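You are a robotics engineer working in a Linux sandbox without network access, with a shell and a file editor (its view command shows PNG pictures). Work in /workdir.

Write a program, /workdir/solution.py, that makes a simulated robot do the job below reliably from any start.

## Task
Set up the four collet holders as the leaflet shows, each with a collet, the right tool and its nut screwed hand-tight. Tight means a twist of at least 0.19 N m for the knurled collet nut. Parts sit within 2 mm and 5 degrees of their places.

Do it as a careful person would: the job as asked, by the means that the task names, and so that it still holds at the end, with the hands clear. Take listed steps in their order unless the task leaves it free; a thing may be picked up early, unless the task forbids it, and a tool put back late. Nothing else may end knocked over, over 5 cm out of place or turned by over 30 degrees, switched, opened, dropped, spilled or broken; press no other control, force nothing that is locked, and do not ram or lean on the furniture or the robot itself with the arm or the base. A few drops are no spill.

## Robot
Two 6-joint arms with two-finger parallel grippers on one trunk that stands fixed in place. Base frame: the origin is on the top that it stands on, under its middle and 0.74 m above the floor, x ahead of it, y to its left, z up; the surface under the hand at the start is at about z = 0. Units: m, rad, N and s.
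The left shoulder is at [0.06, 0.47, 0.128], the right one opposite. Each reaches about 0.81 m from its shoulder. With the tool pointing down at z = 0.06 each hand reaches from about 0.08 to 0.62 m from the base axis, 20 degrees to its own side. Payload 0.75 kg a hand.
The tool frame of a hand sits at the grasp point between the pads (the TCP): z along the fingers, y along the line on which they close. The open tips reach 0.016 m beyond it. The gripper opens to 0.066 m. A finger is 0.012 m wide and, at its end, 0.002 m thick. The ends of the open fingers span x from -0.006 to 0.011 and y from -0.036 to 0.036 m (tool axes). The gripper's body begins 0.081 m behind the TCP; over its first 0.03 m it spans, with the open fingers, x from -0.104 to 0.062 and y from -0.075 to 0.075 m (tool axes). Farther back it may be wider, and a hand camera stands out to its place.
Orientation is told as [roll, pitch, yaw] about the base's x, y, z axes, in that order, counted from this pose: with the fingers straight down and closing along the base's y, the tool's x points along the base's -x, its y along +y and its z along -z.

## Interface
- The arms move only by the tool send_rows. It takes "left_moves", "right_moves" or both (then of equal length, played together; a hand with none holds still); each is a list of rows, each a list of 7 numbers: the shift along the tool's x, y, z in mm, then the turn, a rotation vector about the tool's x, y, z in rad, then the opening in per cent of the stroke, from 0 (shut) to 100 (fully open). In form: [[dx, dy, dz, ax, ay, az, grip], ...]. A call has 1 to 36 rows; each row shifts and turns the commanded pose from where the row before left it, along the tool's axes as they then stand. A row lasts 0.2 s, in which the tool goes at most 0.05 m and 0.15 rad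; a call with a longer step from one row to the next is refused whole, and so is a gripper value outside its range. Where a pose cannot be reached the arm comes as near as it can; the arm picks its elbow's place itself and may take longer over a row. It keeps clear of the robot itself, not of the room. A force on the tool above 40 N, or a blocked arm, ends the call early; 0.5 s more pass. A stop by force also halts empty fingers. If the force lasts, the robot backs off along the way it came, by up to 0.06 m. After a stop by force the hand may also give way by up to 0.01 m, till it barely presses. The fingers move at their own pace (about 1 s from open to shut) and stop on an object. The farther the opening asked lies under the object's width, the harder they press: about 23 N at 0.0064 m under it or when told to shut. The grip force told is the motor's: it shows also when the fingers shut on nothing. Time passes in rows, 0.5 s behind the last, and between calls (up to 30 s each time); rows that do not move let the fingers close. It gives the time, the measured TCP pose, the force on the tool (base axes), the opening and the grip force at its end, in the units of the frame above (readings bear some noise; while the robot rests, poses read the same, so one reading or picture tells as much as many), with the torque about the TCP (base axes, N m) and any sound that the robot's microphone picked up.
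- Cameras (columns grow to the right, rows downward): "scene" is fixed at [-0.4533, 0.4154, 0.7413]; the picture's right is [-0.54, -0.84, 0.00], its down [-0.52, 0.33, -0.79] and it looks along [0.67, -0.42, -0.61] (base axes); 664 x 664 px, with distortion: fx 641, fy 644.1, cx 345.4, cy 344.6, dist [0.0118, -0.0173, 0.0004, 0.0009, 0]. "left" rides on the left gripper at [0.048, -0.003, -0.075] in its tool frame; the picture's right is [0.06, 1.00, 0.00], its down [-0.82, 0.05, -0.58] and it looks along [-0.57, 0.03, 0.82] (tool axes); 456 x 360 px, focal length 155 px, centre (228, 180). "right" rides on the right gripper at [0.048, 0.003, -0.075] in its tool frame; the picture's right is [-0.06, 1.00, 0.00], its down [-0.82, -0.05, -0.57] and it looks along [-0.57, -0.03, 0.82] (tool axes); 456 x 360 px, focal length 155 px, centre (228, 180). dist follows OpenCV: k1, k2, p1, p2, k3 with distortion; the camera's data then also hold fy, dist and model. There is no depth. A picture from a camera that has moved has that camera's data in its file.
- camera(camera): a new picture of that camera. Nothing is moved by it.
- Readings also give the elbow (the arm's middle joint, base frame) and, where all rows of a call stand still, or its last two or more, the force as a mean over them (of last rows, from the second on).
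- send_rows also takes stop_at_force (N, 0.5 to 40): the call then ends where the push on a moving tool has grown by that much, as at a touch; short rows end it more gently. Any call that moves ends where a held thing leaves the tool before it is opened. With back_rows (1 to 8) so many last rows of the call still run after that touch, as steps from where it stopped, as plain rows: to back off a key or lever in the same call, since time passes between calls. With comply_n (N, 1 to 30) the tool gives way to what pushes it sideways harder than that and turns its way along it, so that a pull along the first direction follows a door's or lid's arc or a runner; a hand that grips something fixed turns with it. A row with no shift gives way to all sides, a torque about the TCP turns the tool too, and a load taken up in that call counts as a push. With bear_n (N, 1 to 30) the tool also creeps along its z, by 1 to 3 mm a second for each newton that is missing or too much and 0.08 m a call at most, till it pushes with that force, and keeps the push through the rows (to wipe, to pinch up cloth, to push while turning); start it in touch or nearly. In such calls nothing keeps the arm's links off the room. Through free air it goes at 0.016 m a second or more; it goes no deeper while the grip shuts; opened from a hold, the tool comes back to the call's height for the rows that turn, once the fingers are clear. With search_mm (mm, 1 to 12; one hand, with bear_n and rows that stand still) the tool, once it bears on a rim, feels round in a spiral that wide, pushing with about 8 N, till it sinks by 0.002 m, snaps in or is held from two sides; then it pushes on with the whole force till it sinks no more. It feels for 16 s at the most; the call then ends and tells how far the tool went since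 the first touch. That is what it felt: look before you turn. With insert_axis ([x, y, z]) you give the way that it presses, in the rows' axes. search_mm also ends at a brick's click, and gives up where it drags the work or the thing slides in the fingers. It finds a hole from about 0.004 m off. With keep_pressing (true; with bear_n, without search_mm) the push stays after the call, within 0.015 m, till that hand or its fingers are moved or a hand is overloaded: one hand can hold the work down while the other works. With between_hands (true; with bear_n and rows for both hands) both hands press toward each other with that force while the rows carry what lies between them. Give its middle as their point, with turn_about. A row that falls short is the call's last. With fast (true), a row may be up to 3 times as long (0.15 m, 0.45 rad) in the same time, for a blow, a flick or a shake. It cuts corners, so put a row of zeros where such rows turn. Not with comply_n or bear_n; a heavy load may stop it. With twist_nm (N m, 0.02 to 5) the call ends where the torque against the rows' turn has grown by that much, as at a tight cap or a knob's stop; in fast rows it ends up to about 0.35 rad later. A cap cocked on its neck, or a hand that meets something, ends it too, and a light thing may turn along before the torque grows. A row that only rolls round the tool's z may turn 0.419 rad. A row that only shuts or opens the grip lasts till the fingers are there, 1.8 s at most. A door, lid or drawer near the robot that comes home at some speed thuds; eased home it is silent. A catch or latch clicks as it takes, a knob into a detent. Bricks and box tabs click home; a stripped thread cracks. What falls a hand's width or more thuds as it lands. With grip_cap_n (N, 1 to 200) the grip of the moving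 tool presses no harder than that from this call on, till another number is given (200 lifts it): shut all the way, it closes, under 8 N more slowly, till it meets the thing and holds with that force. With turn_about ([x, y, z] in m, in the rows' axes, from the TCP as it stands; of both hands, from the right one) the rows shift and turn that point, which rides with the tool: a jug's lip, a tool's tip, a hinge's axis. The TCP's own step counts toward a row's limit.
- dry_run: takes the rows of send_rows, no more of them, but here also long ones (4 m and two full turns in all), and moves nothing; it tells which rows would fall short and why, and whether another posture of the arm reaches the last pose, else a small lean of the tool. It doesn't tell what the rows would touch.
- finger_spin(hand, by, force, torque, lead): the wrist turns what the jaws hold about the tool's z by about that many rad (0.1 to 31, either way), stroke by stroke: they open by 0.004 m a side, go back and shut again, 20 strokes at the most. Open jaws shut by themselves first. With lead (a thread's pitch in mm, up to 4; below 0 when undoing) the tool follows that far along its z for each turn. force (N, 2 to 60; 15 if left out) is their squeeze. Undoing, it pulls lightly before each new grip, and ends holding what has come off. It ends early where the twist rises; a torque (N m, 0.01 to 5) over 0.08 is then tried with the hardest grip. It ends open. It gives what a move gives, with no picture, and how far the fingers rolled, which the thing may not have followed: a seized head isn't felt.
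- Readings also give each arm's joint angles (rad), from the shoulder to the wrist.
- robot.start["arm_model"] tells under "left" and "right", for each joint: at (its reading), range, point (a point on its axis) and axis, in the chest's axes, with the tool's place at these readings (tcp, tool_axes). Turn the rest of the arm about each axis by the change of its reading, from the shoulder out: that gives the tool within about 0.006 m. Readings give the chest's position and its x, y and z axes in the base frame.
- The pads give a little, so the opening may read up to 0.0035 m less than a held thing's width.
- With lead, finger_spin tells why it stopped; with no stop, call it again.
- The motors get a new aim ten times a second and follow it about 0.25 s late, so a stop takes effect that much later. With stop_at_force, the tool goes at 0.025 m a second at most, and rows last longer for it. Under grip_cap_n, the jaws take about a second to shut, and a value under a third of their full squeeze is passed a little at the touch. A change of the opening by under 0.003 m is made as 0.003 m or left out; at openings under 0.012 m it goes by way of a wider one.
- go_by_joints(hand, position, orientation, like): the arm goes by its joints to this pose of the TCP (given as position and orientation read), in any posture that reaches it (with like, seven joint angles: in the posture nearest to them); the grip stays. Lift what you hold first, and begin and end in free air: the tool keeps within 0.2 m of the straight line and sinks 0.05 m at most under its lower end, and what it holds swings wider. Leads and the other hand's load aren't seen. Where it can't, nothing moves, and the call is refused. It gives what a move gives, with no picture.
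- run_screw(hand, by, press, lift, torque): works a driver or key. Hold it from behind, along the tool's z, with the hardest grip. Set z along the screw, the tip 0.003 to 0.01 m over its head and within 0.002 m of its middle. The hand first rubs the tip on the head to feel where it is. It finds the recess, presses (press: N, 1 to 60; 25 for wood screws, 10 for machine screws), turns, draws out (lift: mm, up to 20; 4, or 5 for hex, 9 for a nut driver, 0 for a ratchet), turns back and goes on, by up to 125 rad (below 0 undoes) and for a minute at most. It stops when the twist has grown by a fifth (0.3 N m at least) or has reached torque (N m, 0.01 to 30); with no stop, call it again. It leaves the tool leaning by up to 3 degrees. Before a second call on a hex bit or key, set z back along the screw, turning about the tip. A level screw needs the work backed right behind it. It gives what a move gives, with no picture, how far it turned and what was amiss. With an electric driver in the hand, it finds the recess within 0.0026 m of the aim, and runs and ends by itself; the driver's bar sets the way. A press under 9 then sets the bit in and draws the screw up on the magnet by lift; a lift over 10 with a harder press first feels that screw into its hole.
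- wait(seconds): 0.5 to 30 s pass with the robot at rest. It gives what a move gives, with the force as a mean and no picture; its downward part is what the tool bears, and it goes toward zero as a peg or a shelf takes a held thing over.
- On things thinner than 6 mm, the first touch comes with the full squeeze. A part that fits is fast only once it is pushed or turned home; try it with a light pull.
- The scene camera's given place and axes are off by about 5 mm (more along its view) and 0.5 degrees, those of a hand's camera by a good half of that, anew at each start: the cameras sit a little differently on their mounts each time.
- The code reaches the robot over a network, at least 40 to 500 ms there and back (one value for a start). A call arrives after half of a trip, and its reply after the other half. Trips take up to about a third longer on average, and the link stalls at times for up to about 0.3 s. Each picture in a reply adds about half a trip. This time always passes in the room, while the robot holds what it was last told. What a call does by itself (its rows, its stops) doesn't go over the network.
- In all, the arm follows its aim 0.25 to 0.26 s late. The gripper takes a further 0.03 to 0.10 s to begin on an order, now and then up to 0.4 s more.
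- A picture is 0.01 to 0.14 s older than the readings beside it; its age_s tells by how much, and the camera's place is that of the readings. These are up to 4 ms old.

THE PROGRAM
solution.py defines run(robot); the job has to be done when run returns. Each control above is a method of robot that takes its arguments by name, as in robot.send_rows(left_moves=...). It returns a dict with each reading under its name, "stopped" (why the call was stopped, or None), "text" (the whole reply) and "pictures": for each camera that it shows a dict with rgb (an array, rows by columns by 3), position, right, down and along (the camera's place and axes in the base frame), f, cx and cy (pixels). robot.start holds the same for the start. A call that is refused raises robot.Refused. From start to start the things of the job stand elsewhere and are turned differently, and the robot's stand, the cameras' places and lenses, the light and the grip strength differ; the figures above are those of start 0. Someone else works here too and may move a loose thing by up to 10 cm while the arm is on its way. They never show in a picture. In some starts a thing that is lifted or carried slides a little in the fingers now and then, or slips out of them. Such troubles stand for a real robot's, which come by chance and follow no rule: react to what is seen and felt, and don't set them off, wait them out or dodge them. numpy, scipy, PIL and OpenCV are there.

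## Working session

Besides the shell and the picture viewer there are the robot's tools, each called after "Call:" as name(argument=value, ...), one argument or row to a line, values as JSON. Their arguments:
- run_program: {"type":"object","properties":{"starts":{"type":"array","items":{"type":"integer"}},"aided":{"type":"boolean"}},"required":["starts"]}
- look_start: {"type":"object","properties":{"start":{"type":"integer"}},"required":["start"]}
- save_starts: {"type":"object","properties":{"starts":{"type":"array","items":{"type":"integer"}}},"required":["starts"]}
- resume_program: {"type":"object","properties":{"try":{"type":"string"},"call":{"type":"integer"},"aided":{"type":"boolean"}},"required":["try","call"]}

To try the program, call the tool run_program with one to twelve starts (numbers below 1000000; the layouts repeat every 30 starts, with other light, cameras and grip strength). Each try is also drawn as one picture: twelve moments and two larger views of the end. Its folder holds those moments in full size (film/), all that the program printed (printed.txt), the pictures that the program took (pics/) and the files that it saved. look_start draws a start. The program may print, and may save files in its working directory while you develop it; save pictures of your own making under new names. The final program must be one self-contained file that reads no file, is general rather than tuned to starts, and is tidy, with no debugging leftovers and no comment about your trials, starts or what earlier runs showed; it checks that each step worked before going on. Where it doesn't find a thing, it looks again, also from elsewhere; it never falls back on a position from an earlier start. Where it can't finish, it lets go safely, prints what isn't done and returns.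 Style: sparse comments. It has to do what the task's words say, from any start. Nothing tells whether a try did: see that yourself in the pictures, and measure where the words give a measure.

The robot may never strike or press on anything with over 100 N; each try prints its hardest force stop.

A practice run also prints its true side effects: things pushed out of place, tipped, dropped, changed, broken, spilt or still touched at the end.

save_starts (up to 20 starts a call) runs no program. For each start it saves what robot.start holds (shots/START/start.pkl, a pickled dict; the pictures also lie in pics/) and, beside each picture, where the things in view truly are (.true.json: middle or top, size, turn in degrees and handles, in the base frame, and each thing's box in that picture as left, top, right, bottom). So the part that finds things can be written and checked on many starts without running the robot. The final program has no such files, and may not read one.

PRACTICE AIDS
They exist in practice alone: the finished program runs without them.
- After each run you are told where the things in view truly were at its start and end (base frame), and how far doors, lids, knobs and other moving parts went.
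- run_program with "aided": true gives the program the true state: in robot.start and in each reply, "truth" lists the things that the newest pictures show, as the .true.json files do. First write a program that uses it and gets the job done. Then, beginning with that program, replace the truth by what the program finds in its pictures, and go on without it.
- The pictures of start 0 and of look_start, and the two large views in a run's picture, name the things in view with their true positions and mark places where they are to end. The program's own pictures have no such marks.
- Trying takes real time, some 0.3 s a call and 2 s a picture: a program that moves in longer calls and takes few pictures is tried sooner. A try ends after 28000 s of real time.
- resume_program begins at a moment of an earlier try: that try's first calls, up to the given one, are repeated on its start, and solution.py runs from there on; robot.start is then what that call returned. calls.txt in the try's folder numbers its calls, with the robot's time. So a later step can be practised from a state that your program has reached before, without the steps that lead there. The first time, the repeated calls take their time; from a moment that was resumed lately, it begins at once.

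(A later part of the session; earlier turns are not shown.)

```bash
cd /workdir && cat dev/p1*.py dev/p2*.py
```

```text
"""Sets up the four collet holders: collets first, then tools, then nuts, as on the leaflet."""
from collections import namedtuple
from contextlib import suppress
from copy import copy
from functools import partial
from itertools import permutations, product

import cv2
import numpy as np
from numpy.linalg import norm
from scipy.spatial import cKDTree
from scipy.spatial.transform import Rotation

MM = 0.001
DEG = np.pi / 180
UP = np.array([0.0, 0.0, 1.0])

RACK = (0.0332, 0.160, 0.035)       # half width, half length, height
PITCH = 0.080
FLANGE_R, FLANGE_Z = 0.025, 0.0472
NOSE_R, MOUTH_R, NOSE_Z = 0.0152, 0.0126, 0.0771

COLLET_BLOCK, TOOL_BLOCK = 0.020, 0.032     # heights
BLOCK_HALF, BLOCK_HOLES = 0.0495, np.array(list(product((-0.027, 0.027), (-0.027, 0.027), [0])))
LEAFLET_HALF, LEAFLET_TOP = 0.210, np.array([0.141, 0, 0.265])
WALL = 0.42                         # behind the rack

# A part's frame is at the middle of its foot. profile: (radius, height) in mm; hold: where it is gripped;
# seat: the height of its foot in a holder; taper: how much it slopes when it lies; colour: relative to the bench.
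Kind = namedtuple("Kind", "name radius height hold seat profile taper colour")
COLLET = Kind("collet", 0.0125, 0.034, 0.028, 0.055, ((8.7, 0), (12.3, 25), (12.4, 30), (9.5, 34)), 8, None)
NUT = Kind("nut", 0.021, 0.024, 0.012, 0.068, ((20, 0), (21, 1), (21, 21), (18, 24)), 0, None)
TOOLS = (Kind("silver spot drill", 0.006, 0.072, 0.052, 0.047, ((6, 0), (6, 67), (0.5, 72)), 0, (0.7, 0.81, 1.05)),
         Kind("gold twist drill", 0.006, 0.085, 0.058, 0.047, ((6, 0), (6, 82), (0.5, 85)), 0, (0.67, 0.62, 0.35)),
         Kind("brown countersink", 0.006, 0.073, 0.052, 0.047, ((6, 0), (6, 55), (8, 58), (8, 65), (0.5, 73)), 2,
              (0.5, 0.33, 0.3)),
         Kind("black reamer", 0.006, 0.081, 0.058, 0.047, ((6, 0), (6, 49), (4, 52), (4.8, 64), (4.8, 81)), 0,
              (0.22, 0.31, 0.52)))                  # for T1 to T4
KINDS = (COLLET, *TOOLS, NUT)
BLOCK_COLOUR, BENCH_COLOUR = (0.36, 0.68, 1.29), (1, 1, 1)

UPRIGHT, LYING, INVERTED = range(3)
ANY, BRIGHTER, DARKER, WARMER, COLDER = range(5)    # how the outer side of an edge differs


# ---------------------------------------------------------------- geometry

def turn(vector):
    return cv2.Rodrigues(np.asarray(vector, float))[0]


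def turn_of(matrix):
    return Rotation.from_matrix(matrix).as_rotvec()


def unit(vector):
    return vector / (norm(vector, axis=-1, keepdims=True) + 1e-12)


def cross(a, b):
    return a[..., [1, 2, 0]] * b[..., [2, 0, 1]] - a[..., [2, 0, 1]] * b[..., [1, 2, 0]]


def level(point, z=0.0):
    return np.array([point[0], point[1], z])


def heading(angle):
    return np.array([np.cos(angle), np.sin(angle), 0.0])


def bearing(vector):
    return np.arctan2(vector[1], vector[0])


def wrap(angle):
    return (angle + np.pi) % (2 * np.pi) - np.pi


def within(frame, half_x, half_y, places):
    return (abs(frame.into(places)[..., :2]) < (half_x, half_y)).all(-1)


class Pose:
    def __init__(self, p, R):
        self.p, self.R = np.asarray(p, float), np.asarray(R, float)

    def __matmul__(self, other):
        return Pose(self.out(other.p), self.R @ other.R)

    def out(self, points):
        return points @ self.R.T + self.p

    def into(self, points):
        return (points - self.p) @ self.R

    def inverse(self):
        return Pose(-self.p @ self.R, self.R.T)

    def moved(self, step, pivot=None):
        """Shifted by the step's first three numbers and turned by its last three."""
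        R, pivot = turn(step[3:]), self.p if pivot is None else pivot
        return Pose(pivot + R @ (self.p - pivot) + step[:3], R @ self.R)

    def shifted(self, step):
        return Pose(self.p + step, self.R)

    def step_to(self, other):
        return np.r_[other.p - self.p, turn_of(other.R @ self.R.T)]


def attitude(yaw, lean=0.0):
    """Hand axes with the camera facing along yaw and the fingers swung that way by lean."""
    return turn([0, 0, yaw]) @ turn([0, -lean, 0]) @ np.diag([-1.0, 1.0, -1.0])


def standing(x, y, yaw=0.0, z=0.0):
    return Pose([x, y, z], turn([0, 0, yaw]))


def tilt_of(kind, posture):
    return (0, 90 - kind.taper, 180)[posture] * DEG


def resting(kind, tilt, frame):
    """The pose of a part on the level surface of a frame, with its middle over the origin and tilted along x."""
    R = turn([0, tilt, 0])
    lowest = min(z * np.cos(tilt) - radius * np.sin(tilt) for radius, z in kind.profile) * MM
    return frame @ Pose(-level(R[:, 2] * kind.height / 2, lowest), R)


# ---------------------------------------------------------------- outlines
# An outline has a row for each sample: point (3), tangent (3), weight, contrast.
# Tangents run anticlockwise as seen, so that the outer side is on their right.

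def samples(points, tangents, weight, contrast):
    out = np.empty((len(points), 8))
    out[:, :3], out[:, 3:6], out[:, 6], out[:, 7] = points, tangents, weight, contrast
    return out


def segment(a, b, count, weight=1.0, contrast=ANY):
    a, b = np.asarray(a, float), np.asarray(b, float)
    return samples(a + (b - a) * (np.arange(count)[:, None] + 0.5) / count, unit(b - a), weight, contrast)


def ring(centre, radius, count, weight=1.0, contrast=ANY):
    angle = np.arange(count) * 2 * np.pi / count
    x, y, z = np.cos(angle), np.sin(angle), np.zeros(count)
    return samples(centre + radius * np.c_[x, y, z], np.c_[-y, x, z], weight, contrast)


def facing(outline, eye):
    """Cosine between a level outline's outer side and the way to the eye."""
    return (cross(outline[:, 3:6], UP) * unit(eye - outline[:, :3])).sum(1)


def box_outline(half_x, half_y, height, eye, gap):
    corners = np.array([[half_x, half_y, 0], [-half_x, half_y, 0], [-half_x, -half_y, 0], [half_x, -half_y, 0]])
    lines = []
    for a, b in zip(corners, np.roll(corners, -1, 0)):
        seen = cross(b - a, UP) @ (eye - a) > 0
        count = round(norm(b - a) / gap)
        lines.append(segment(a, b, count, 0.6 * seen, WARMER))
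        lines.append(segment(a + height * UP, b + height * UP, count, 1.0 - seen, WARMER))
    return np.vstack(lines)


def hide(outline, eye, posts):
    """Drops what lies behind upright cylinders, given as (centre, radius, bottom, top)."""
    points = outline[:, :3]
    sight = eye - points
    rise = np.where(abs(sight[:, 2]) < 1e-6, 1e-6, sight[:, 2])
    for centre, radius, bottom, top in posts:
        ends = np.sort(np.clip((np.array([[bottom], [top]]) - points[:, 2]) / rise, 0, 1), 0)
        offset = centre[:2] - points[:, :2]
        t = np.clip((offset * sight[:, :2]).sum(1) / ((sight[:, :2] ** 2).sum(1) + 1e-12), *ends)
        outline[(ends[1] > 0.004) & (norm(t[:, None] * sight[:, :2] - offset, axis=1) < radius), 6] = 0
    return outline


def holder_place(index):
    return np.array([0.0, (1.5 - index) * PITCH, 0.0])


def rack_outline(eye, loads=(None,) * 4):
    """In the rack's frame; loads gives the cylinders that stand on each holder."""
    lines, posts = [box_outline(*RACK, eye, 0.006)], []
    for index, load in enumerate(loads):
        place = holder_place(index)
        lines.append(ring(place + FLANGE_Z * UP, FLANGE_R, 40, 1.0, DARKER))
        lines.append(ring(place + NOSE_Z * UP, NOSE_R, 32, 0.7, DARKER))
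        lines.append(ring(place + NOSE_Z * UP, MOUTH_R, 32, 0.0 if load else 1.0, BRIGHTER))
        posts += [(place, FLANGE_R + MM, RACK[2], FLANGE_Z), (place, NOSE_R + MM, FLANGE_Z, NOSE_Z)]
        posts += [(place, *cylinder) for cylinder in load or ()]
    return hide(np.vstack(lines), eye, posts)


def block_outline(height, eye):
    radius = 0.0068 if height == TOOL_BLOCK else 0.0112
    holes = [ring(hole + height * UP, radius, 16, 0.3, BRIGHTER) for hole in BLOCK_HOLES]
    return np.vstack([box_outline(BLOCK_HALF, BLOCK_HALF, height, eye, 0.004), *holes])


def part_outline(kind, posture, eye):
    """Of a standing collet or nut, in a frame on the surface under it."""
    top, upright = kind.height * UP, posture == UPRIGHT
    if kind is COLLET:
        shoulder = ring(top - 3 * MM * upright * UP, (12.4 if upright else 8.7) * MM, 32, 0.5)
        shoulder[:, 6] *= facing(shoulder, eye) > -0.45
        return np.vstack([ring(top - MM * upright * UP, 6.1 * MM, 24, 1.0, BRIGHTER), shoulder])
    rim, foot = ring(top - 2 * MM * UP, 20.7 * MM, 48, 1.0, BRIGHTER), ring(MM * UP, 20.7 * MM, 48, 0.3, BRIGHTER)
    rim[:, 6] *= np.where(facing(rim, eye) < 0, 1, 0.3)
    foot[:, 6] *= facing(foot, eye) > 0.1
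    return np.vstack([ring(top, (10 if upright else 15.5) * MM, 28), rim, foot])


def column(radius, bottom, top, gap=0.005):
    """Points on the wall of an upright cylinder."""
    circle = ring(np.zeros(3), radius, max(6, int(2 * np.pi * radius / gap)))[:, :3]
    return np.vstack([circle + z * UP for z in np.linspace(bottom, top, int((top - bottom) / gap) + 2)])


def sheet(corner, across, along, gap):
    """Points on a parallelogram."""
    u, v = np.meshgrid(*(np.linspace(0, 1, int(norm(side) / gap) + 2) for side in (across, along)))
    return corner + np.outer(u, across) + np.outer(v, along)


def box(half_x, half_y, height):
    """Points on the top and along the foot of a box."""
    top = sheet([-half_x, -half_y, height], [2 * half_x, 0, 0], [0, 2 * half_y, 0], 0.004)
    return np.vstack([top, box_outline(half_x, half_y, 0, UP, 0.004)[:, :3]])


# A finger's inner face (two corners on its far edge, one at the near tip) and its outer edge.
FINGER = np.array([[-9.3, 0, -40], [-0.6, 0, 16], [7, 0, 16], [7, 10.2, 16], [15.6, 28.3, -26]]) * MM


def finger_corners(width, side):
    return (FINGER + [0, width / 2, 0]) * [1, side, 1]


def finger_outline(width):
    lines = []
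    for side in (1, -1):
        root, far, near, edge, back = finger_corners(width, side)
        for a, b, count in (((root + 2 * far) / 3, far, 14), (far, near, 8), (edge, (edge + back) / 2, 20)):
            lines.append(segment(*[a, b][::-side], count, 1.0, BRIGHTER))
    return np.vstack(lines)


# ---------------------------------------------------------------- pictures

def lookup(image, pixels):
    flat = pixels.reshape(-1, 2).astype(np.float32)
    count = len(flat)
    flat = np.resize(flat, (count // 1024 + 1, 1024, 2))
    values = cv2.remap(image, flat, None, cv2.INTER_LINEAR)
    return values.reshape(-1, *image.shape[2:])[:count].reshape(*pixels.shape[:-1], *image.shape[2:])


class Picture:
    """A hand camera's picture, with its colours taken relative to the bench top."""

    def __init__(self, data, width):
        self.f, self.centre = data["f"], np.array([data["cx"], data["cy"]]) - 0.5
        self.width = width
        rgb = cv2.GaussianBlur(data["rgb"].astype(np.float32), (0, 0), 0.5) + 4
        wood = (rgb[..., 0] > 1.3 * rgb[..., 2]) & (rgb[..., 0] > rgb[..., 1]) & (rgb[..., 1] > 70)
        self.colour = rgb / (np.median(rgb[wood], 0) if wood.sum() > 500 else np.float32([200, 155, 110]))
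        self.light = self.colour.mean(2)
        self.cold = (self.colour[..., 2] - self.colour[..., 0]) / (self.colour[..., 2] + self.colour[..., 0])
        self.free = np.zeros(rgb.shape[:2], np.float32)
        self.free[2:-2, 2:-2] = 1
        self.pose = None

    def pixels(self, points):
        return points[..., :2] / np.maximum(points[..., 2:], 0.005) * self.f + self.centre

    def project(self, points):
        return self.pixels(self.pose.into(points))

    def on_plane(self, pixels, z):
        flat = (pixels - self.centre) / self.f
        rays = np.concatenate([flat, np.ones_like(flat[..., :1])], -1) @ self.pose.R.T
        return self.pose.p + rays * (z - self.pose.p[2]) / np.minimum(rays[..., 2:], -1e-3)

    def mask_fingers(self, mount):
        mask = np.zeros(self.free.shape, np.uint8)
        for side in (1, -1):
            root, far, near, edge, back = self.pixels(mount.into(finger_corners(self.width, side)))
            root = far + 4 * (root - far)
            tip = (near + edge) / 2 - [0, 2]
            rim = [self.centre[0] + side * 400, back[1] - 14 + side * 400 * mount.R[0, 0]]
            shape = np.array([root, far, near, tip, edge, back, back - [0, 6], rim, [rim[0], root[1]]])
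            cv2.fillPoly(mask, [np.round(shape * 16).astype(np.int32)], 1, shift=4)
        self.free[cv2.dilate(mask, np.ones((5, 5), np.uint8)) > 0] = 0

    def cover(self, points):
        """Marks what is hidden by the hull of some points, given in camera axes."""
        pixels = np.round(self.pixels(points[points[:, 2] > 0.02])).astype(np.int32)
        if len(pixels):
            cv2.fillConvexPoly(self.free, cv2.convexHull(pixels), 0)

    def sample(self, image, points):
        """The image's values at some places, and whether these are in view."""
        pixels = self.project(points)
        return lookup(image, pixels), lookup(self.free, pixels) > 0.99

    def steepness(self, points):
        """The sine of the angle from which some places are seen, or 0 where any is out of view."""
        return unit(self.pose.p - points.mean(0))[2] * self.sample(self.light, points)[1].all()

    def trace(self, outline, frame):
        """Pixels and outward normals of an outline whose frame is given in camera axes."""
        points = frame.out(outline[:, :3])
        pixels = self.pixels(points)
        along = unit(self.pixels(points + 1e-4 * outline[:, 3:6] @ frame.R.T) - pixels)
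        return pixels, np.c_[-along[:, 1], along[:, 0]]

    def contrast(self, pixels, normals, kind, reach):
        step = lookup(self.colour, pixels + reach * normals) - lookup(self.colour, pixels - reach * normals)
        lighter, warmer = step.sum(-1), step[..., 0] - step[..., 2]
        right = np.choose(kind.astype(int), [1.0, lighter, -lighter, warmer, -warmer]) > 0
        return np.sqrt((step ** 2).sum(-1) / 3) * right * (lookup(self.free, pixels) > 0.99)

    def edges(self, pixels, normals, kind, window):
        """Distance along each normal to the likeliest edge, and that edge's clearness."""
        offsets = np.arange(-2.5 * window - 0.5, 2.5 * window + 0.6, 0.25)
        profile = self.contrast(pixels[:, None] + offsets[:, None] * normals[:, None], normals[:, None],
                                kind[:, None], 0.6)
        before, middle, after = profile[:, :-2], profile[:, 1:-1], profile[:, 2:]
        peaks = middle * ((middle >= before) & (middle > after) & (before > 0) & (after > 0))
        best = (np.minimum(peaks, 0.3) * np.exp(-0.5 * (offsets[1:-1] / window) ** 2)).argmax(1)
        a, b, c, peak = (values[np.arange(len(best)), best] for values in (before, middle, after, peaks))
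        shift = np.clip((a - c) / (2 * (a - 2 * b + c) - 1e-9), -0.5, 0.5)
        return offsets[best + 1] + 0.25 * shift, np.clip((peak - 0.025) / 0.1, 0, 1)


class Fit:
    """Fits model(x) -> (outline, its frame in camera axes) to a picture; x starts at 0 with covariance prior."""

    def __init__(self, picture, model, prior, tries=3, noise=1.0):
        self.picture, self.model, self.noise = picture, model, noise
< truncated lines 346-376 >
...s[some], places)
        strength = self.picture.contrast(moved, normals[some], outline[some, 7], max(1.0, 0.7 * gap))
        score = np.minimum(strength, 0.3) @ outline[some, 6] * (1 - 0.01 * (grid ** 2).sum(1))
        chosen = []
        while len(chosen) < count and score.max() > 0:
            best = score.argmax()
            chosen.append(places[best])
            score[norm((grid - grid[best]) * spans, axis=1) < 1.9 * gap] = 0
        return chosen or [start]

    def refine(self, x):
        stiffness = np.linalg.inv(self.prior)
        for window in (2.2, 1.8, 1.4, 1.1, 0.9, 0.8):
            outline, pixels, normals, slopes = self.linearise(x)
            if len(outline) < 8:
                return -np.inf, 0.0, 0.0, x, 0 * stiffness
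            miss, clear = self.picture.edges(pixels, normals, outline[:, 7], window)
            across = np.einsum("ni,nij->nj", normals, slopes)
            step = np.zeros(len(x))
            for _ in range(3):
                weight = outline[:, 6] * clear / (1 + ((miss - across @ step) / (0.7 * window)) ** 2)
                information = across.T @ (across * weight[:, None]) / self.noise ** 2
                step = np.linalg.solve(information + stiffness,
                                       across.T @ (weight * miss) / self.noise ** 2 - stiffness @ x)
            x = x + step
        seen = outline[:, 6] @ (lookup(self.picture.free, pixels) > 0.99)
        support = outline[:, 6] @ (clear * np.exp(-0.5 * ((miss - across @ step) / 0.7) ** 2))
        return support - 0.5 * x @ stiffness @ x, support / (seen + 1e-9), seen, x, information

    def spread(self):
        return np.sqrt(np.diag(np.linalg.inv(self.information + np.linalg.inv(self.prior))))


def given_pose(data):
    axes = np.c_[data["right"], data["down"], data["along"]]
    return Pose(data["position"], Rotation.from_matrix(axes).as_matrix())
from p1 import *  #DEV


# ---------------------------------------------------------------- calibration

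JOINTS = [0, 1, 3, 4, 5, 6]
# Expected errors of an arm: joint zeros, foot, link lengths, hand's offset and turn, what is left at one place.
ARM_ERRORS = np.r_[np.array([1, 1.5, 1.5, 3, 3, 3]) * DEG, [6 * MM] * 3, [3 * MM] * 2, [2 * MM] * 3, [0.5 * DEG] * 3,
                   [1 * MM] * 3, [0.25 * DEG] * 3]


def skew(v):
    return np.array([[0, -v[2], v[1]], [v[2], 0, -v[0]], [-v[1], v[0], 0]])


class Chain:
    """An arm's kinematics, as read or with given errors."""

    def __init__(self, start, side):
        model, chest = start["arm_model"][side], np.array(start["chest position"])
        self.zero = np.array(model["at"])[JOINTS]
        self.range = np.array(model["range"])[JOINTS]
        self.points = np.array(model["point"])[JOINTS] + chest
        self.axes = unit(np.array(model["axis"], float)[JOINTS])
        self.tool = Pose(model["tcp"] + chest, Rotation.from_matrix(np.transpose(model["tool_axes"])).as_matrix())

    def forward(self, q, error=np.zeros(len(ARM_ERRORS))):
        """The hand's pose, its slopes by the errors (the first six are also those by the joints), and the joints."""
        link, points, axes = Pose(np.zeros(3), np.eye(3)), np.empty((6, 3)), np.empty((6, 3))
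        for i, angle in enumerate(q + error[:6] - self.zero):
            points[i], axes[i] = link.out(self.points[i]), link.R @ self.axes[i]
            R = turn(self.axes[i] * angle)
            link = link @ Pose(self.points[i] - R @ self.points[i], R)
        hand = link @ self.tool
        slopes = np.zeros((6, len(error)))
        slopes[:, :6] = np.c_[cross(axes, hand.p - points), axes].T
        slopes[:3, 6:9] = np.eye(3)
        slopes[:3, 9:11] = unit(points[[2, 4]] - points[[1, 2]]).T
        slopes[:3, 11:14] = slopes[3:, 14:17] = hand.R
        slopes[:, 17:] = np.eye(6)
        return hand.moved(slopes[:, 6:] @ error[6:]), slopes, points

    def inverse(self, goal, q, error=np.zeros(len(ARM_ERRORS))):
        """Joint angles for a pose, or None where it is out of reach."""
        for _ in range(25):
            hand, slopes, _ = self.forward(q, error)
            miss, J = hand.step_to(goal), slopes[:, :6]
            if abs(miss).max() < 2e-6:
                return q
            step = np.linalg.solve(J.T @ J + 1e-6 * np.eye(6), J.T @ miss)
            q = q + step * min(1, 0.5 / abs(step).max())
        return None


class Calibration:
    """Kalman filter over the rack's place and both arms' errors, fed by sightings of the rack."""

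    def __init__(self):
        count = len(ARM_ERRORS)
        self.parts = {"left": slice(3, 3 + count), "right": slice(3 + count, 3 + 2 * count)}
        self.x = np.r_[0.3, np.zeros(2 + 2 * count)]
        self.P = np.diag(np.r_[0.3, 0.3, 1.0, ARM_ERRORS, ARM_ERRORS] ** 2)
        self.seen_from = {}

    def rack(self):
        return standing(*self.x[:3])

    def error(self, side):
        return self.x[self.parts[side]]

    def wander(self, side, hand):
        """Forgets the part of the error that belongs to the place of the last sighting."""
        step = self.seen_from.get(side, hand).step_to(hand)
        kept = np.exp(-0.02 - norm(step[:3]) / 0.15 - norm(step[3:]))
        local = np.arange(-6, 0) + self.parts[side].stop
        self.x[local] *= kept
        self.P[local] *= kept
        self.P[:, local] *= kept
        self.P[local, local] += (1 - kept ** 2) * ARM_ERRORS[-6:] ** 2
        self.seen_from[side] = hand

    def sight(self, side, hand, slopes):
        """How the rack seems to shift and turn, seen from the hand, with each state."""
        lever = np.eye(6)
        lever[:3, 3:] = skew(hand.p - self.rack().p)
        H = np.zeros((6, len(self.x)))
        H[[0, 1, 5], [0, 1, 2]] = 1
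        H[:, self.parts[side]] = -lever @ slopes
        return H

    def update(self, H, surprise, noise):
        gain = np.linalg.solve(H @ self.P @ H.T + noise, H @ self.P).T
        self.x = self.x + gain @ surprise
        rest = np.eye(len(self.x)) - gain @ H
        self.P = rest @ self.P @ rest.T + gain @ noise @ gain.T


# ---------------------------------------------------------------- finding things

def lattice(centre, half, gap):
    """A level square of points; rows run along x, columns along y."""
    steps = np.arange(-round(half / gap), round(half / gap) + 1) * gap
    return centre + np.stack(np.broadcast_arrays(steps[:, None], steps, 0), -1)


def mosaic(pictures, feature, points):
    """A feature's mean over the pictures that show each point, else 0."""
    total, count = 0, 1e-3
    for picture in pictures:
        values, seen = picture.sample(feature(picture).astype(np.float32), points)
        weight = seen * unit(picture.pose.p - points)[..., 2] ** 3
        total, count = total + values * weight, count + weight
    return total / count


def match(image, template):
    return cv2.filter2D(image.astype(np.float32), -1, template.astype(np.float32), borderType=cv2.BORDER_CONSTANT)


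def best_match(points, layers, templates, half, yaws):
    """Score and frame where templates(x, y), one for each layer, agree best with the layers."""
    cells = lattice(np.zeros(3), half, points[1, 0, 0] - points[0, 0, 0])
    best = (-np.inf, None)
    for yaw in yaws:
        patterns = templates(*(cells @ turn([0, 0, yaw]))[..., :2].transpose(2, 0, 1))
        score = sum(map(match, layers, patterns)) / sum(abs(pattern).sum() for pattern in patterns)
        if score.max() > best[0]:
            best = (score.max(), standing(*points.reshape(-1, 3)[score.argmax(), :2], yaw))
    return best


def steel(picture):
    return (picture.cold > 0.12) & (picture.cold < 0.5)


def guess_rack(picture):
    """The likeliest frame of the rack: a grey-blue bar with four bright holders on it."""
    def templates(x, y):
        inside = (abs(x) < RACK[0]) & (abs(y) < RACK[1])
        around = (abs(x) < RACK[0] + 0.025) & (abs(y) < RACK[1] + 0.025) & ~inside
        holders = np.hypot(x, abs(abs(y) - PITCH) - PITCH / 2) < 0.022
        return inside - 0.7 * around, 2.0 * holders - 0.8 * inside

    points = lattice([0.3, 0, RACK[2]], 0.38, 0.004)
    bar = mosaic([picture], lambda view: steel(view) * 2 - 1, points)
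    shine = mosaic([picture], lambda view: steel(view) * np.clip(4 * view.light - 3, -1, 1), points + 0.02 * UP)
    return best_match(points, (bar, shine), templates, 0.2, np.arange(-45, 46, 3) * DEG)[1]


def guess_leaflet(pictures):
    """The frame of the leaflet's lower edge, where white paper meets the bench; x points behind it."""
    def templates(x, y):
        paper = (x > 0) & (x < 0.02) & (abs(y) < LEAFLET_HALF)
        bench = (abs(x + 0.005) < 0.015) & (abs(y) < LEAFLET_HALF + 0.04) & ~paper
        return [paper - 0.7 * bench]

    def white(view):
        return steel(view) * np.clip(4 * view.light - 3, 0, 1) * 2 - 1

    points = lattice([0.35, 0, 0], 0.5, 0.005)
    score, frame = best_match(points, [mosaic(pictures, white, points)], templates, 0.26, np.arange(-50, 51, 2) * DEG)
    return frame if score > 0.4 else None


def guess_blocks(pictures):
    """Frames of the blue squares."""
    def templates(x, y):
        reach = np.maximum(abs(x), abs(y))
        return [1.5 * (reach < BLOCK_HALF) - 0.5 * (reach < BLOCK_HALF + 0.02)]

    points = lattice([0.25, 0, 0.026], 0.6, 0.004)
    blue, found = mosaic(pictures, lambda view: (view.cold > 0.47) * 2 - 1, points), []
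    for _ in range(2):
        score, frame = best_match(points, [blue], templates, 0.1, np.arange(-45, 45, 5) * DEG)
        if score > 0.3:
            found.append(frame)
            blue[norm(points - frame.p, axis=-1) < 0.085] = -1
    return found


def guess_lying(pictures, kind, is_open, centre, half, gap):
    """Score and frame of the likeliest place where a part lies on the bench; x runs from its foot to its top."""
    radii, heights = np.transpose(kind.profile) * MM
    warm = kind in TOOLS and kind.colour[0] > kind.colour[2]
    shown = 1.0 if kind is NUT else 0.75            # bright flanks mirror the bench

    def templates(x, y):
        beyond = np.maximum(abs(y) - shown * np.interp(x + kind.height / 2, heights, radii), abs(x) - kind.height / 2)
        inside = np.clip(0.5 - beyond / gap, 0, 1)
        around = (1 - inside) * (beyond < 0.008)
        return [inside / inside.sum() - around / around.sum()]

    def tint(view):
        return np.clip((-view.cold if warm else view.cold) / 0.06 - 1.5, -1, 1)

    points = lattice(level(centre, 1.3 * kind.radius), half, gap)
    layer = np.where(is_open(points), mosaic(pictures, tint, points), -1)
    yaws = np.arange(0, 2 * np.pi, 50 * gap)
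    return best_match(points, [layer], templates, kind.height / 2 + kind.radius + 0.008, yaws)


def tip_ahead(picture, kind, frame):
    """Whether a lying tool's tip is along the frame's x: the flutes make that half uneven and narrower."""
    count = round(kind.height / 2 / MM) - 4
    strip = frame.out(lattice(np.zeros(3), count * MM, MM)[:, count - 7:count + 8])
    shades = cv2.blur(np.log(picture.sample(picture.colour, strip[:, 3:-3])[0]), (1, 3))
    change = ((shades[3:] - shades[:-3]) ** 2).mean((1, 2))
    width = np.minimum(abs(picture.sample(picture.cold, strip)[0]), 0.2).sum(1)
    return change[count + 2:].mean() / change[:count - 4].mean() > (width[-17:].sum() / width[:17].sum()) ** 4


def bore_is_wide(picture, frame):
    """Whether a standing nut has its threaded end up, where it has no top face round the hole."""
    inner, outer = (np.log(picture.sample(picture.colour, frame.out(ring(NUT.height * UP, radius, 24)[:, :3]))[0])
                    for radius in (0.0127, 0.017))
    return norm(inner - np.median(outer, 0), axis=1).mean() > 0.65


def tip_colour(pictures, hole):
    """The colour of what stands in a hole of the tool block, or None where no picture shows it from above."""
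    points = level(hole) + column(0.003, 0.062, 0.074, 0.003)
    views = [picture.sample(picture.colour, points) for picture in pictures if unit(picture.pose.p - hole)[2] > 0.8]
    colours = [colour for colour, seen in views if seen.all()]
    return np.median(np.vstack(colours), 0) if colours else None


def colour_gap(colour, other):
    ratio = np.log(colour / other)
    return np.hypot(2 * norm(ratio - ratio.mean()), ratio.mean())


def spots(picture, kind, z):
    """Places on a level where a round thing as large as the kind stands out."""
    gap = 0.002
    points = lattice(level(picture.pose.p, z), min(0.32, 1.3 * picture.pose.p[2]), gap)
    if kind is NUT:
        feature = np.clip((0.75 - picture.light) / 0.25, 0, 1) * (picture.cold < 0.45)
    else:
        feature = np.clip(np.minimum(picture.cold - 0.02, 0.5 - picture.cold) / 0.1, 0, 1)
    values, seen = picture.sample(feature.astype(np.float32), points)
    values = np.where(seen, values, 0.5)
    cells = lattice(np.zeros(3), kind.radius + 0.018, gap)
    reach = norm(cells, axis=-1)
    core = (reach < 0.9 * kind.radius) & (reach > 0.45 * kind.radius)
    belt = (reach > kind.radius + 0.007) & (reach < kind.radius + 0.017)
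    sector = np.round(np.arctan2(cells[..., 0], cells[..., 1]) / (np.pi / 4)) % 8
    around = np.sort([match(values, part / part.sum()) for part in (belt & (sector == k) for k in range(8))], 0)
    strength = match(values * seen, core / core.sum()) - around[1:4].mean(0) - 0.25 * around[4:].mean(0)
    peaks = (strength > 0.5) & (strength == cv2.dilate(strength, np.ones((13, 13), np.uint8)))
    peaks[:16] = peaks[-16:] = peaks[:, :16] = peaks[:, -16:] = False
    return points[peaks]


SLIDES = np.arange(-4, 32, 0.25) * MM
ACROSS, ALONG = np.meshgrid(np.linspace(-1, 1, 11), np.linspace(-1, 1.4, 13))


def tip_patches(picture, kind, seen, slides):
    """Log colours round the tip of a tool whose pose is given in camera axes, with the tool slid down."""
    centres = seen.out((kind.height - 0.7 * kind.radius - slides[:, None, None, None]) * UP)
    rays = unit(centres)
    up = unit(seen.R[:, 2] - rays * (rays @ seen.R[:, 2])[..., None])
    points = centres + kind.radius * (ACROSS[..., None] * cross(rays, up) + ALONG[..., None] * up)
    return np.log(lookup(picture.colour, picture.pixels(points)) + 0.03)


def likeness(tip, patches):
    """How much each patch is like a tool's tip, in colour and in its edges."""
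    def correlation(a, b):
        return unit(b.reshape(len(b), -1)) @ unit(a.ravel())

    change = (patches - tip)[:, np.hypot(ACROSS, np.maximum(ALONG, 0)) < 0.85]
    shading = np.clip(np.median(change, 1, keepdims=True).mean(-1, keepdims=True), -0.3, 0.3)
    unlike = sum(np.minimum(abs(change - offset).mean(-1), 0.4).mean(-1) for offset in (0, shading))
    a, b = np.diff(tip, axis=0)[:, 1:-1], np.diff(patches, axis=1)[:, :, 1:-1]
    c, d = (np.minimum(norm(edges, axis=-1), 0.3) for edges in (a, b))
    return (0.45 * correlation(a.clip(-0.25, 0.25), b.clip(-0.25, 0.25))
            + 0.3 * correlation(c - c.mean(), d - d.mean((1, 2), keepdims=True)) - unlike)
```

```bash
cd /workdir && sed -n 340,380p dev/p1.py; cat dev/p3.py
```

```text
class Fit:
    """Fits model(x) -> (outline, its frame in camera axes) to a picture; x starts at 0 with covariance prior."""

    def __init__(self, picture, model, prior, tries=3, noise=1.0):
        self.picture, self.model, self.noise = picture, model, noise
        self.prior = np.diag(np.square(prior)) if np.ndim(prior) == 1 else prior
        results = [self.refine(x) for x in self.seeds(tries)]
        _, self.score, self.seen, self.x, self.information = max(results, key=lambda result: result[0])

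    def linearise(self, x):
        outline, frame = self.model(x)
        pixels, normals = self.picture.trace(outline, frame)
        slopes = []
        for step in np.eye(len(x)) * 1e-5:
            other, frame = self.model(x + step)
            slopes.append((self.picture.pixels(frame.out(other[:, :3])) - pixels) * 1e5)
        keep = (outline[:, 6] > 0) & (abs(pixels - self.picture.centre) < self.picture.centre + 15).all(1)
        return outline[keep], pixels[keep], normals[keep], np.stack(slopes, -1)[keep]

    def seeds(self, count):
        """Best places on a grid over the three directions in which the outline is least certain."""
        start = np.zeros(len(self.prior))
        outline, pixels, normals, slopes = self.linearise(start)
        if len(outline) < 8:
            return [start]
        root = np.linalg.cholesky(self.prior)
        across = np.einsum("ni,nij->nj", normals, slopes) @ root
        _, spans, modes = np.linalg.svd(across / np.sqrt(len(across)), full_matrices=False)
        spans, modes = spans[:3], modes[:3]
        gap = max(0.8, (np.prod(np.maximum(5.5 * spans, 1)) / 3000) ** (1 / len(spans)))
        axes = [np.arange(-n, n + 1) * gap / max(span, 1e-9) for span in spans for n in [int(2.8 * span / gap)]]
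        grid = np.stack(np.meshgrid(*axes), -1).reshape(-1, len(axes))
        grid = grid[norm(grid, axis=1) < 3.3]
        places = grid @ modes @ root.T
        some = slice(None, None, len(outline) // 160 + 1)
        moved = pixels[some] + np.einsum("nij,kj->kni", slopes[some], places)
        strength = self.picture.contrast(moved, normals[some], outline[some, 7], max(1.0, 0.7 * gap))
        score = np.minimum(strength, 0.3) @ outline[some, 6] * (1 - 0.01 * (grid ** 2).sum(1))
        chosen = []
        while len(chosen) < count and score.max() > 0:
from p2 import *  #DEV


# ---------------------------------------------------------------- arms

STROKE, TIP = 0.066, 0.016
PAD = np.array([2.5, 0, 9]) * MM                    # where parts are held, in the hand's frame
PLAY = np.array([2.5, 11, 4.5, 2, 2, 2]) * 0.001    # half of each joint's dead band
STICKY = np.array([0.1, 0.08, 0.01, 0.002, 0.002, 0.002])    # how much each joint is spared in small moves
REACH, WRIST = 0.592, 0.200


class Trouble(Exception):
    """A step did not work."""


def straight(a, b, gap=0.036):
    step = a.step_to(b)
    count = int(max(norm(step[:3]) / gap, norm(step[3:]) / 0.125)) + 1
    return [a.moved(step * (k + 1) / count) for k in range(count)]


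class Arm:
    """Moves one hand to true poses, allowing for the arm's errors and the play in its joints."""

    def __init__(self, robot, side, calibration):
        self.robot, self.side, self.calibration = robot, side, calibration
        self.sign = 1 if side == "left" else -1
        self.chain = Chain(robot.start, side)
        self.shoulder = self.chain.points[1]
        self.limits = self.chain.range + [0.03, -0.03]
        self.limits[4, 0] = 0.25                    # a straight wrist cannot follow
        self.screwing = np.sign(self.chain.axes[5] @ self.chain.tool.R[:, 2]) * np.eye(6)[5]
        self.note(robot.start)
        self.aim, self.slack, self.opening = self.q, np.zeros(6), self.width
        self.given_mount = self.chain.forward(self.q)[0].inverse() @ given_pose(robot.start["pictures"][side])
        self.mount, self.mount_fits = self.given_mount, []
        self.part = self.gripped = self.tip = None
        self.slide = 0.0

    def note(self, reply):
        self.q = np.array(reply[self.side + "_joint angles"])[JOINTS]
        self.width = reply[self.side + "_gripper_width"]
        self.lift = reply[self.side + "_ft_force"][2]
        self.twist = reply[self.side + "_wrist_torque"][2]

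    @property
    def pose(self):
        return self.chain.forward(self.q, self.calibration.error(self.side))[0]

    @property
    def wrist(self):
        """The last joint's angle, which grows as the hand screws in."""
        return self.q @ self.screwing

    @property
    def held(self):
        """The held part's pose in the hand."""
        return self.gripped @ standing(0, 0, z=-self.slide)

    @property
    def point(self):
        """The held part's foot, or else the pads, in the hand's frame."""
        return self.held.p if self.part else PAD

    def holds(self):
        return self.part is not None and self.width > 0.005

    def polar(self, hand):
        """A pose as bearing and distance from the shoulder, height, and yaw from that bearing, roll and pitch."""
        out = hand.p - self.shoulder
        yaw, roll, pitch = Rotation.from_matrix(hand.R @ attitude(0)).as_euler("ZXY")
        return np.array([bearing(out), norm(out[:2]), hand.p[2], wrap(yaw - bearing(out)), roll, pitch])

    def from_polar(self, angle, distance, z, yaw, roll, pitch):
        R = turn([0, 0, angle + yaw]) @ turn([roll, 0, 0]) @ attitude(0, -pitch)
        return Pose(level(self.shoulder, z) + distance * heading(angle), R)

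    def headroom(self, hand):
        """How far the hand could rise from a pose before the arm is stretched out."""
        wrist = hand.p - WRIST * hand.R[:, 2] - self.shoulder
        spare = REACH ** 2 - wrist[0] ** 2 - wrist[1] ** 2
        return np.sqrt(spare) - wrist[2] if spare > 0 else -1.0

    def above(self, hand, height):
        return hand.shifted(min(height, self.headroom(hand)) * UP)

    def joints_along(self, poses):
        path, q = [], self.q
        for pose in poses:
            q = self.chain.inverse(pose, q, self.calibration.error(self.side))
            if q is None or (q < self.limits[:, 0]).any() or (q > self.limits[:, 1]).any():
                return None
            path.append(q)
        return path

    def commands(self, path):
        """Joint commands for a path, each with the side of the dead band that it leans on."""
        sag, slack, commands = self.aim - self.q - self.slack, self.slack, []
        for before, q in zip([self.q] + path, path):
            slack = np.clip(slack + 6 * (q - before), -PLAY, PLAY)
            commands.append((q + sag + slack, slack))
        return commands

    def rows(self, aims):
        hands = [self.chain.forward(aim)[0] for aim in [self.aim] + aims]
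        steps = [a.inverse() @ b for a, b in zip(hands, hands[1:])]
        grip = min(100.0, 100 * self.opening / STROKE)
        return [[*(step.p / MM).tolist(), *turn_of(step.R).tolist(), grip] for step in steps]

    def can_follow(self, poses):
        path = self.joints_along(poses)
        if path is None:
            return False
        aims = [aim for aim, _ in self.commands(path)][::-(len(path) // 30 + 1)][::-1]
        try:
            return "every row is in reach" in self.robot.dry_run(**{self.side + "_moves": self.rows(aims)})
        except self.robot.Refused:
            return False

    def can_reach(self, goal, rise):
        """Whether the hand can come down to a pose from that far above it, whatever lies between."""
        a, b = self.polar(self.pose), self.polar(goal.shifted(rise * UP))
        poses = [self.from_polar(*(a + (b - a) * share)) for share in np.linspace(0.1, 1, 10)]
        poses = [self.above(pose, np.clip(0.2 - pose.p[2], 0, 0.15)) for pose in poses]
        return self.can_follow(poses + straight(poses[-1], goal, 0.05))

    def send(self, rows, aim, slack):
        try:
            reply = self.robot.send_rows(**{self.side + "_moves": rows})
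        except self.robot.Refused as refusal:
            raise Trouble(f"a move was refused: {refusal}") from refusal
        MOVES.append((self.side, self.aim, self.q, [aim], np.array(reply[self.side + "_joint angles"])[JOINTS], CTX["robot"].n, reply[self.side + "_ft_force"], self.opening))  #DEV
        self.note(reply)
        self.aim, self.slack = aim, slack
        lag = self.chain.forward(self.q)[0].step_to(self.chain.forward(aim)[0])
        if reply["stopped"] or norm(lag[:3]) > 0.04 or norm(lag[3:]) > 0.15:
            self.aim, self.slack = self.q, np.zeros(6)
            raise Trouble(reply["stopped"] or "the arm fell short")
        if self.part and not self.holds():
            raise Trouble(f"the {self.part.kind.name} slipped out")

    def play(self, commands):
        for first in range(0, len(commands), 36):
            some = commands[first:first + 36]
            self.send(self.rows([aim for aim, _ in some]), *some[-1])

    def follow(self, poses):
        path = self.joints_along(poses)
        if path is None:
            raise Trouble("a pose is out of reach")
        self.play(self.commands(path))

    def move(self, goal, gap=0.02):
        self.follow(straight(self.pose, goal, gap))

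    def rise(self, height, gap=0.02):
        self.move(self.pose.shifted(min(height, self.headroom(self.pose) + 0.01) * UP), gap)

    def miss(self, goal):
        hand = self.pose
        return np.r_[goal.out(self.point) - hand.out(self.point), turn_of(goal.R @ hand.R.T)]

    def nudge(self, goal):
        """A small move, made mostly by the elbow and wrist, as the shoulder sticks and jumps."""
        hand, slopes, _ = self.chain.forward(self.q, self.calibration.error(self.side))
        J, weight = slopes[:, :6], np.array([1, 1, 0.5, 0.05, 0.05, 0.05])
        J[:3] += cross(J[3:].T, hand.R @ self.point).T
        step = np.linalg.lstsq(np.vstack([J * weight[:, None], np.diag(STICKY)]),
                               np.r_[self.miss(goal) * weight, np.zeros(6)], rcond=None)[0]
        self.play(self.commands([self.q + step]))

    def settle(self, goal, within=0.7 * MM):
        for _ in range(6):
            miss = self.miss(goal)
            if norm(miss[:3]) > 5 * MM or norm(miss[3:]) > 1.5 * DEG:
                self.move(goal, 0.012)
            elif norm(miss[:3] * [1, 1, 0.4]) > within:
                self.nudge(goal)
            else:
                break

    def lower(self, over, mouth, end):
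        """Lowers the point along over(height), gently near the mouth, to the end or a touch; gives its height."""
        z, push = self.pose.out(self.point)[2], 0.0
        while z > end + 1.5 * MM:
            step = min(z - end, 0.003 if abs(z - mouth - MM) < 0.007 else np.clip(z - mouth - 0.005, 0.008, 0.012))
            goal = over(z - step) if z > mouth + MM else self.pose.shifted(-step * UP)
            if step < 0.004:
                self.nudge(goal)
            else:
                self.move(goal, 0.02 if z > mouth else 0.004)
            before, z = z, self.pose.out(self.point)[2]
            push = max(0.0, push + step - (before - z))
            log("   lower z %.1f push %.1f" % (z * 1000, push * 1000), "off", -self.miss(over(z))[:2] * 1000, "tilt", self.miss(over(z))[3:5] / DEG)  #DEV
            if push > (0.004 if self.lift > 7.5 else 0.010 if before - z < 0.4 * step else 0.018):
                self.move(self.pose.shifted(0.5 * push * UP))
                break
        return z

    def roll(self, angle, sink=0.0):
        """Turns the wrist alone; screwing in is positive."""
        count = int(abs(angle) / 0.41) + 1
        hand = self.chain.forward(self.aim)[0] @ Pose(sink * UP, turn(angle * UP))
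        aim = self.chain.inverse(hand, self.aim + angle * self.screwing)
        row = [0, 0, sink / MM / count, 0, 0, angle / count, 100 * self.opening / STROKE]
        self.send([[float(value) for value in row]] * count, self.aim if aim is None else aim, self.slack)

    def grip(self, opening):
        self.opening = opening
        self.play([(self.aim, self.slack)])

    def shuts_on(self, kind):
        """Shuts the fingers and tells whether they meet something as thick as a kind of part."""
        self.grip(0)
        return abs(self.width - 2 * kind.radius + MM) < 4.5 * MM

    def strain(self, enough):
        """Twists what is gripped in small steps; gives the highest twist."""
        peak = 0.0
        for _ in range(7):
            self.roll(0.035)
            peak = max(peak, self.twist)
            if peak >= enough:
                break
        return peak

    def take(self, part, planned, picture):
        """Notes how a part sits in the fingers that have just shut on it, which centre it between them."""
        seen = self.pose.inverse() @ part.pose
        at = planned.into(PAD)[2]
        R = turn(cross(planned.R[:, 2], unit(seen.R[:, 2] * [1, 0, 1]))) @ planned.R
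        self.part, self.gripped, self.slide = part, Pose(seen.out(at * UP) * [1, 0, 1] - at * R[:, 2], R), 0.0
        log("held", (self.gripped.p - planned.p) * 1000, "y %.1f" % (seen.out(at * UP)[1] * 1000), "w", self.width)  #DEV
        if part.kind in TOOLS:
            self.tip = tip_patches(picture, part.kind, self.mount.inverse() @ self.gripped, np.zeros(1))[0]

    def release(self, opening, rise=0.0):
        self.part = None
        self.grip(opening)
        if rise:
            self.rise(rise)

    def check_hold(self, picture):
        """Measures how far a tool or an upright nut has slid down in the fingers."""
        kind, seen, slide = self.part.kind, self.mount.inverse() @ self.gripped, self.slide
        if kind in TOOLS:
            score = likeness(self.tip, tip_patches(picture, kind, seen, SLIDES))
            slide = SLIDES[(score + 0.08 * (abs(SLIDES - slide) < 2 * MM)).argmax()]
            log("HOLD", kind.name, "%.1f" % (slide * 1000), "score %.2f" % score.max())  #DEV
        elif kind is NUT and self.part.posture == UPRIGHT:
            def model(x):
                frame = seen @ standing(0, 0, z=-self.slide - x[0])
                return part_outline(NUT, UPRIGHT, frame.inverse().p), frame

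            fit = Fit(picture, model, [6 * MM])
            slide += fit.x[0] * (fit.score > 0.45)
            log("HOLD nut %.1f" % (1000 * (self.slide + fit.x[0])), "score %.2f" % fit.score)  #DEV
        if abs(slide - self.slide) > 2 * MM:
            log("SLID", kind.name, "%.1f" % (slide * 1000))  #DEV
            self.slide = slide

    def look(self):
        picture = Picture(self.robot.camera(camera=self.side)["pictures"][self.side], self.width)
        if self.width > 0.06 and len(self.mount_fits) < 5:
            fit = Fit(picture, lambda x: (finger_outline(self.width), self.given_mount.moved(x).inverse()),
                      [2 * MM] * 3 + [0.25 * DEG] * 3, noise=0.5)
            if fit.score > 0.6:
                self.mount_fits.append(fit.x)
                self.mount = self.given_mount.moved(np.median(self.mount_fits, 0))
        picture.mask_fingers(self.mount)
        picture.arm, picture.q = self, self.q
        self.calibration.wander(self.side, self.pose)
        self.place(picture)
        keep(self, picture)  #DEV
        return picture

    def place(self, picture):
        """Gives a picture its pose by the present calibration; returns how that shifts the rack in it."""
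        hand, slopes, _ = self.chain.forward(picture.q, self.calibration.error(self.side))
        picture.pose = hand @ self.mount
        return self.calibration.sight(self.side, hand, slopes)

    def sight_rack(self, picture, loads, tries=3):
        """Improves the calibration from the rack in a picture; tells whether it was seen well."""
        H = self.place(picture)
        rack, camera, prior = self.calibration.rack(), picture.pose.inverse(), H @ self.calibration.P @ H.T

        def model(x):
            frame = camera @ rack.moved(x)
            return rack_outline(frame.inverse().p, loads), frame

        fit = Fit(picture, model, prior, tries)
        trace("rack", picture, fit)  #DEV
        if fit.score < 0.4 or fit.seen < 50:
            return False
        spread = np.linalg.inv(fit.information + np.eye(6))
        self.calibration.update(H, fit.x + spread @ np.linalg.solve(prior, fit.x), 4 * spread)
        self.place(picture)
        return True

    def find_rack(self, picture, loads):
        state, guess = self.calibration, guess_rack(picture)
        kept, yaw = (state.x.copy(), state.P.copy()), bearing(guess.R[:, 0])
        if state.P[0, 0] > 0.05 ** 2:
            state.x[:3] = guess.p[0], guess.p[1], yaw
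        across = np.zeros((3, 6))
        across[:2, :3], across[2, 5] = np.linalg.svd([guess.p - picture.pose.p])[2][1:], 1
        state.update(across @ self.place(picture), across @ state.rack().step_to(guess),
                     np.diag([0.008, 0.008, 2.5 * DEG]) ** 2)
        if self.sight_rack(picture, loads, tries=8):
            return True
        state.x, state.P = kept
        return False
```

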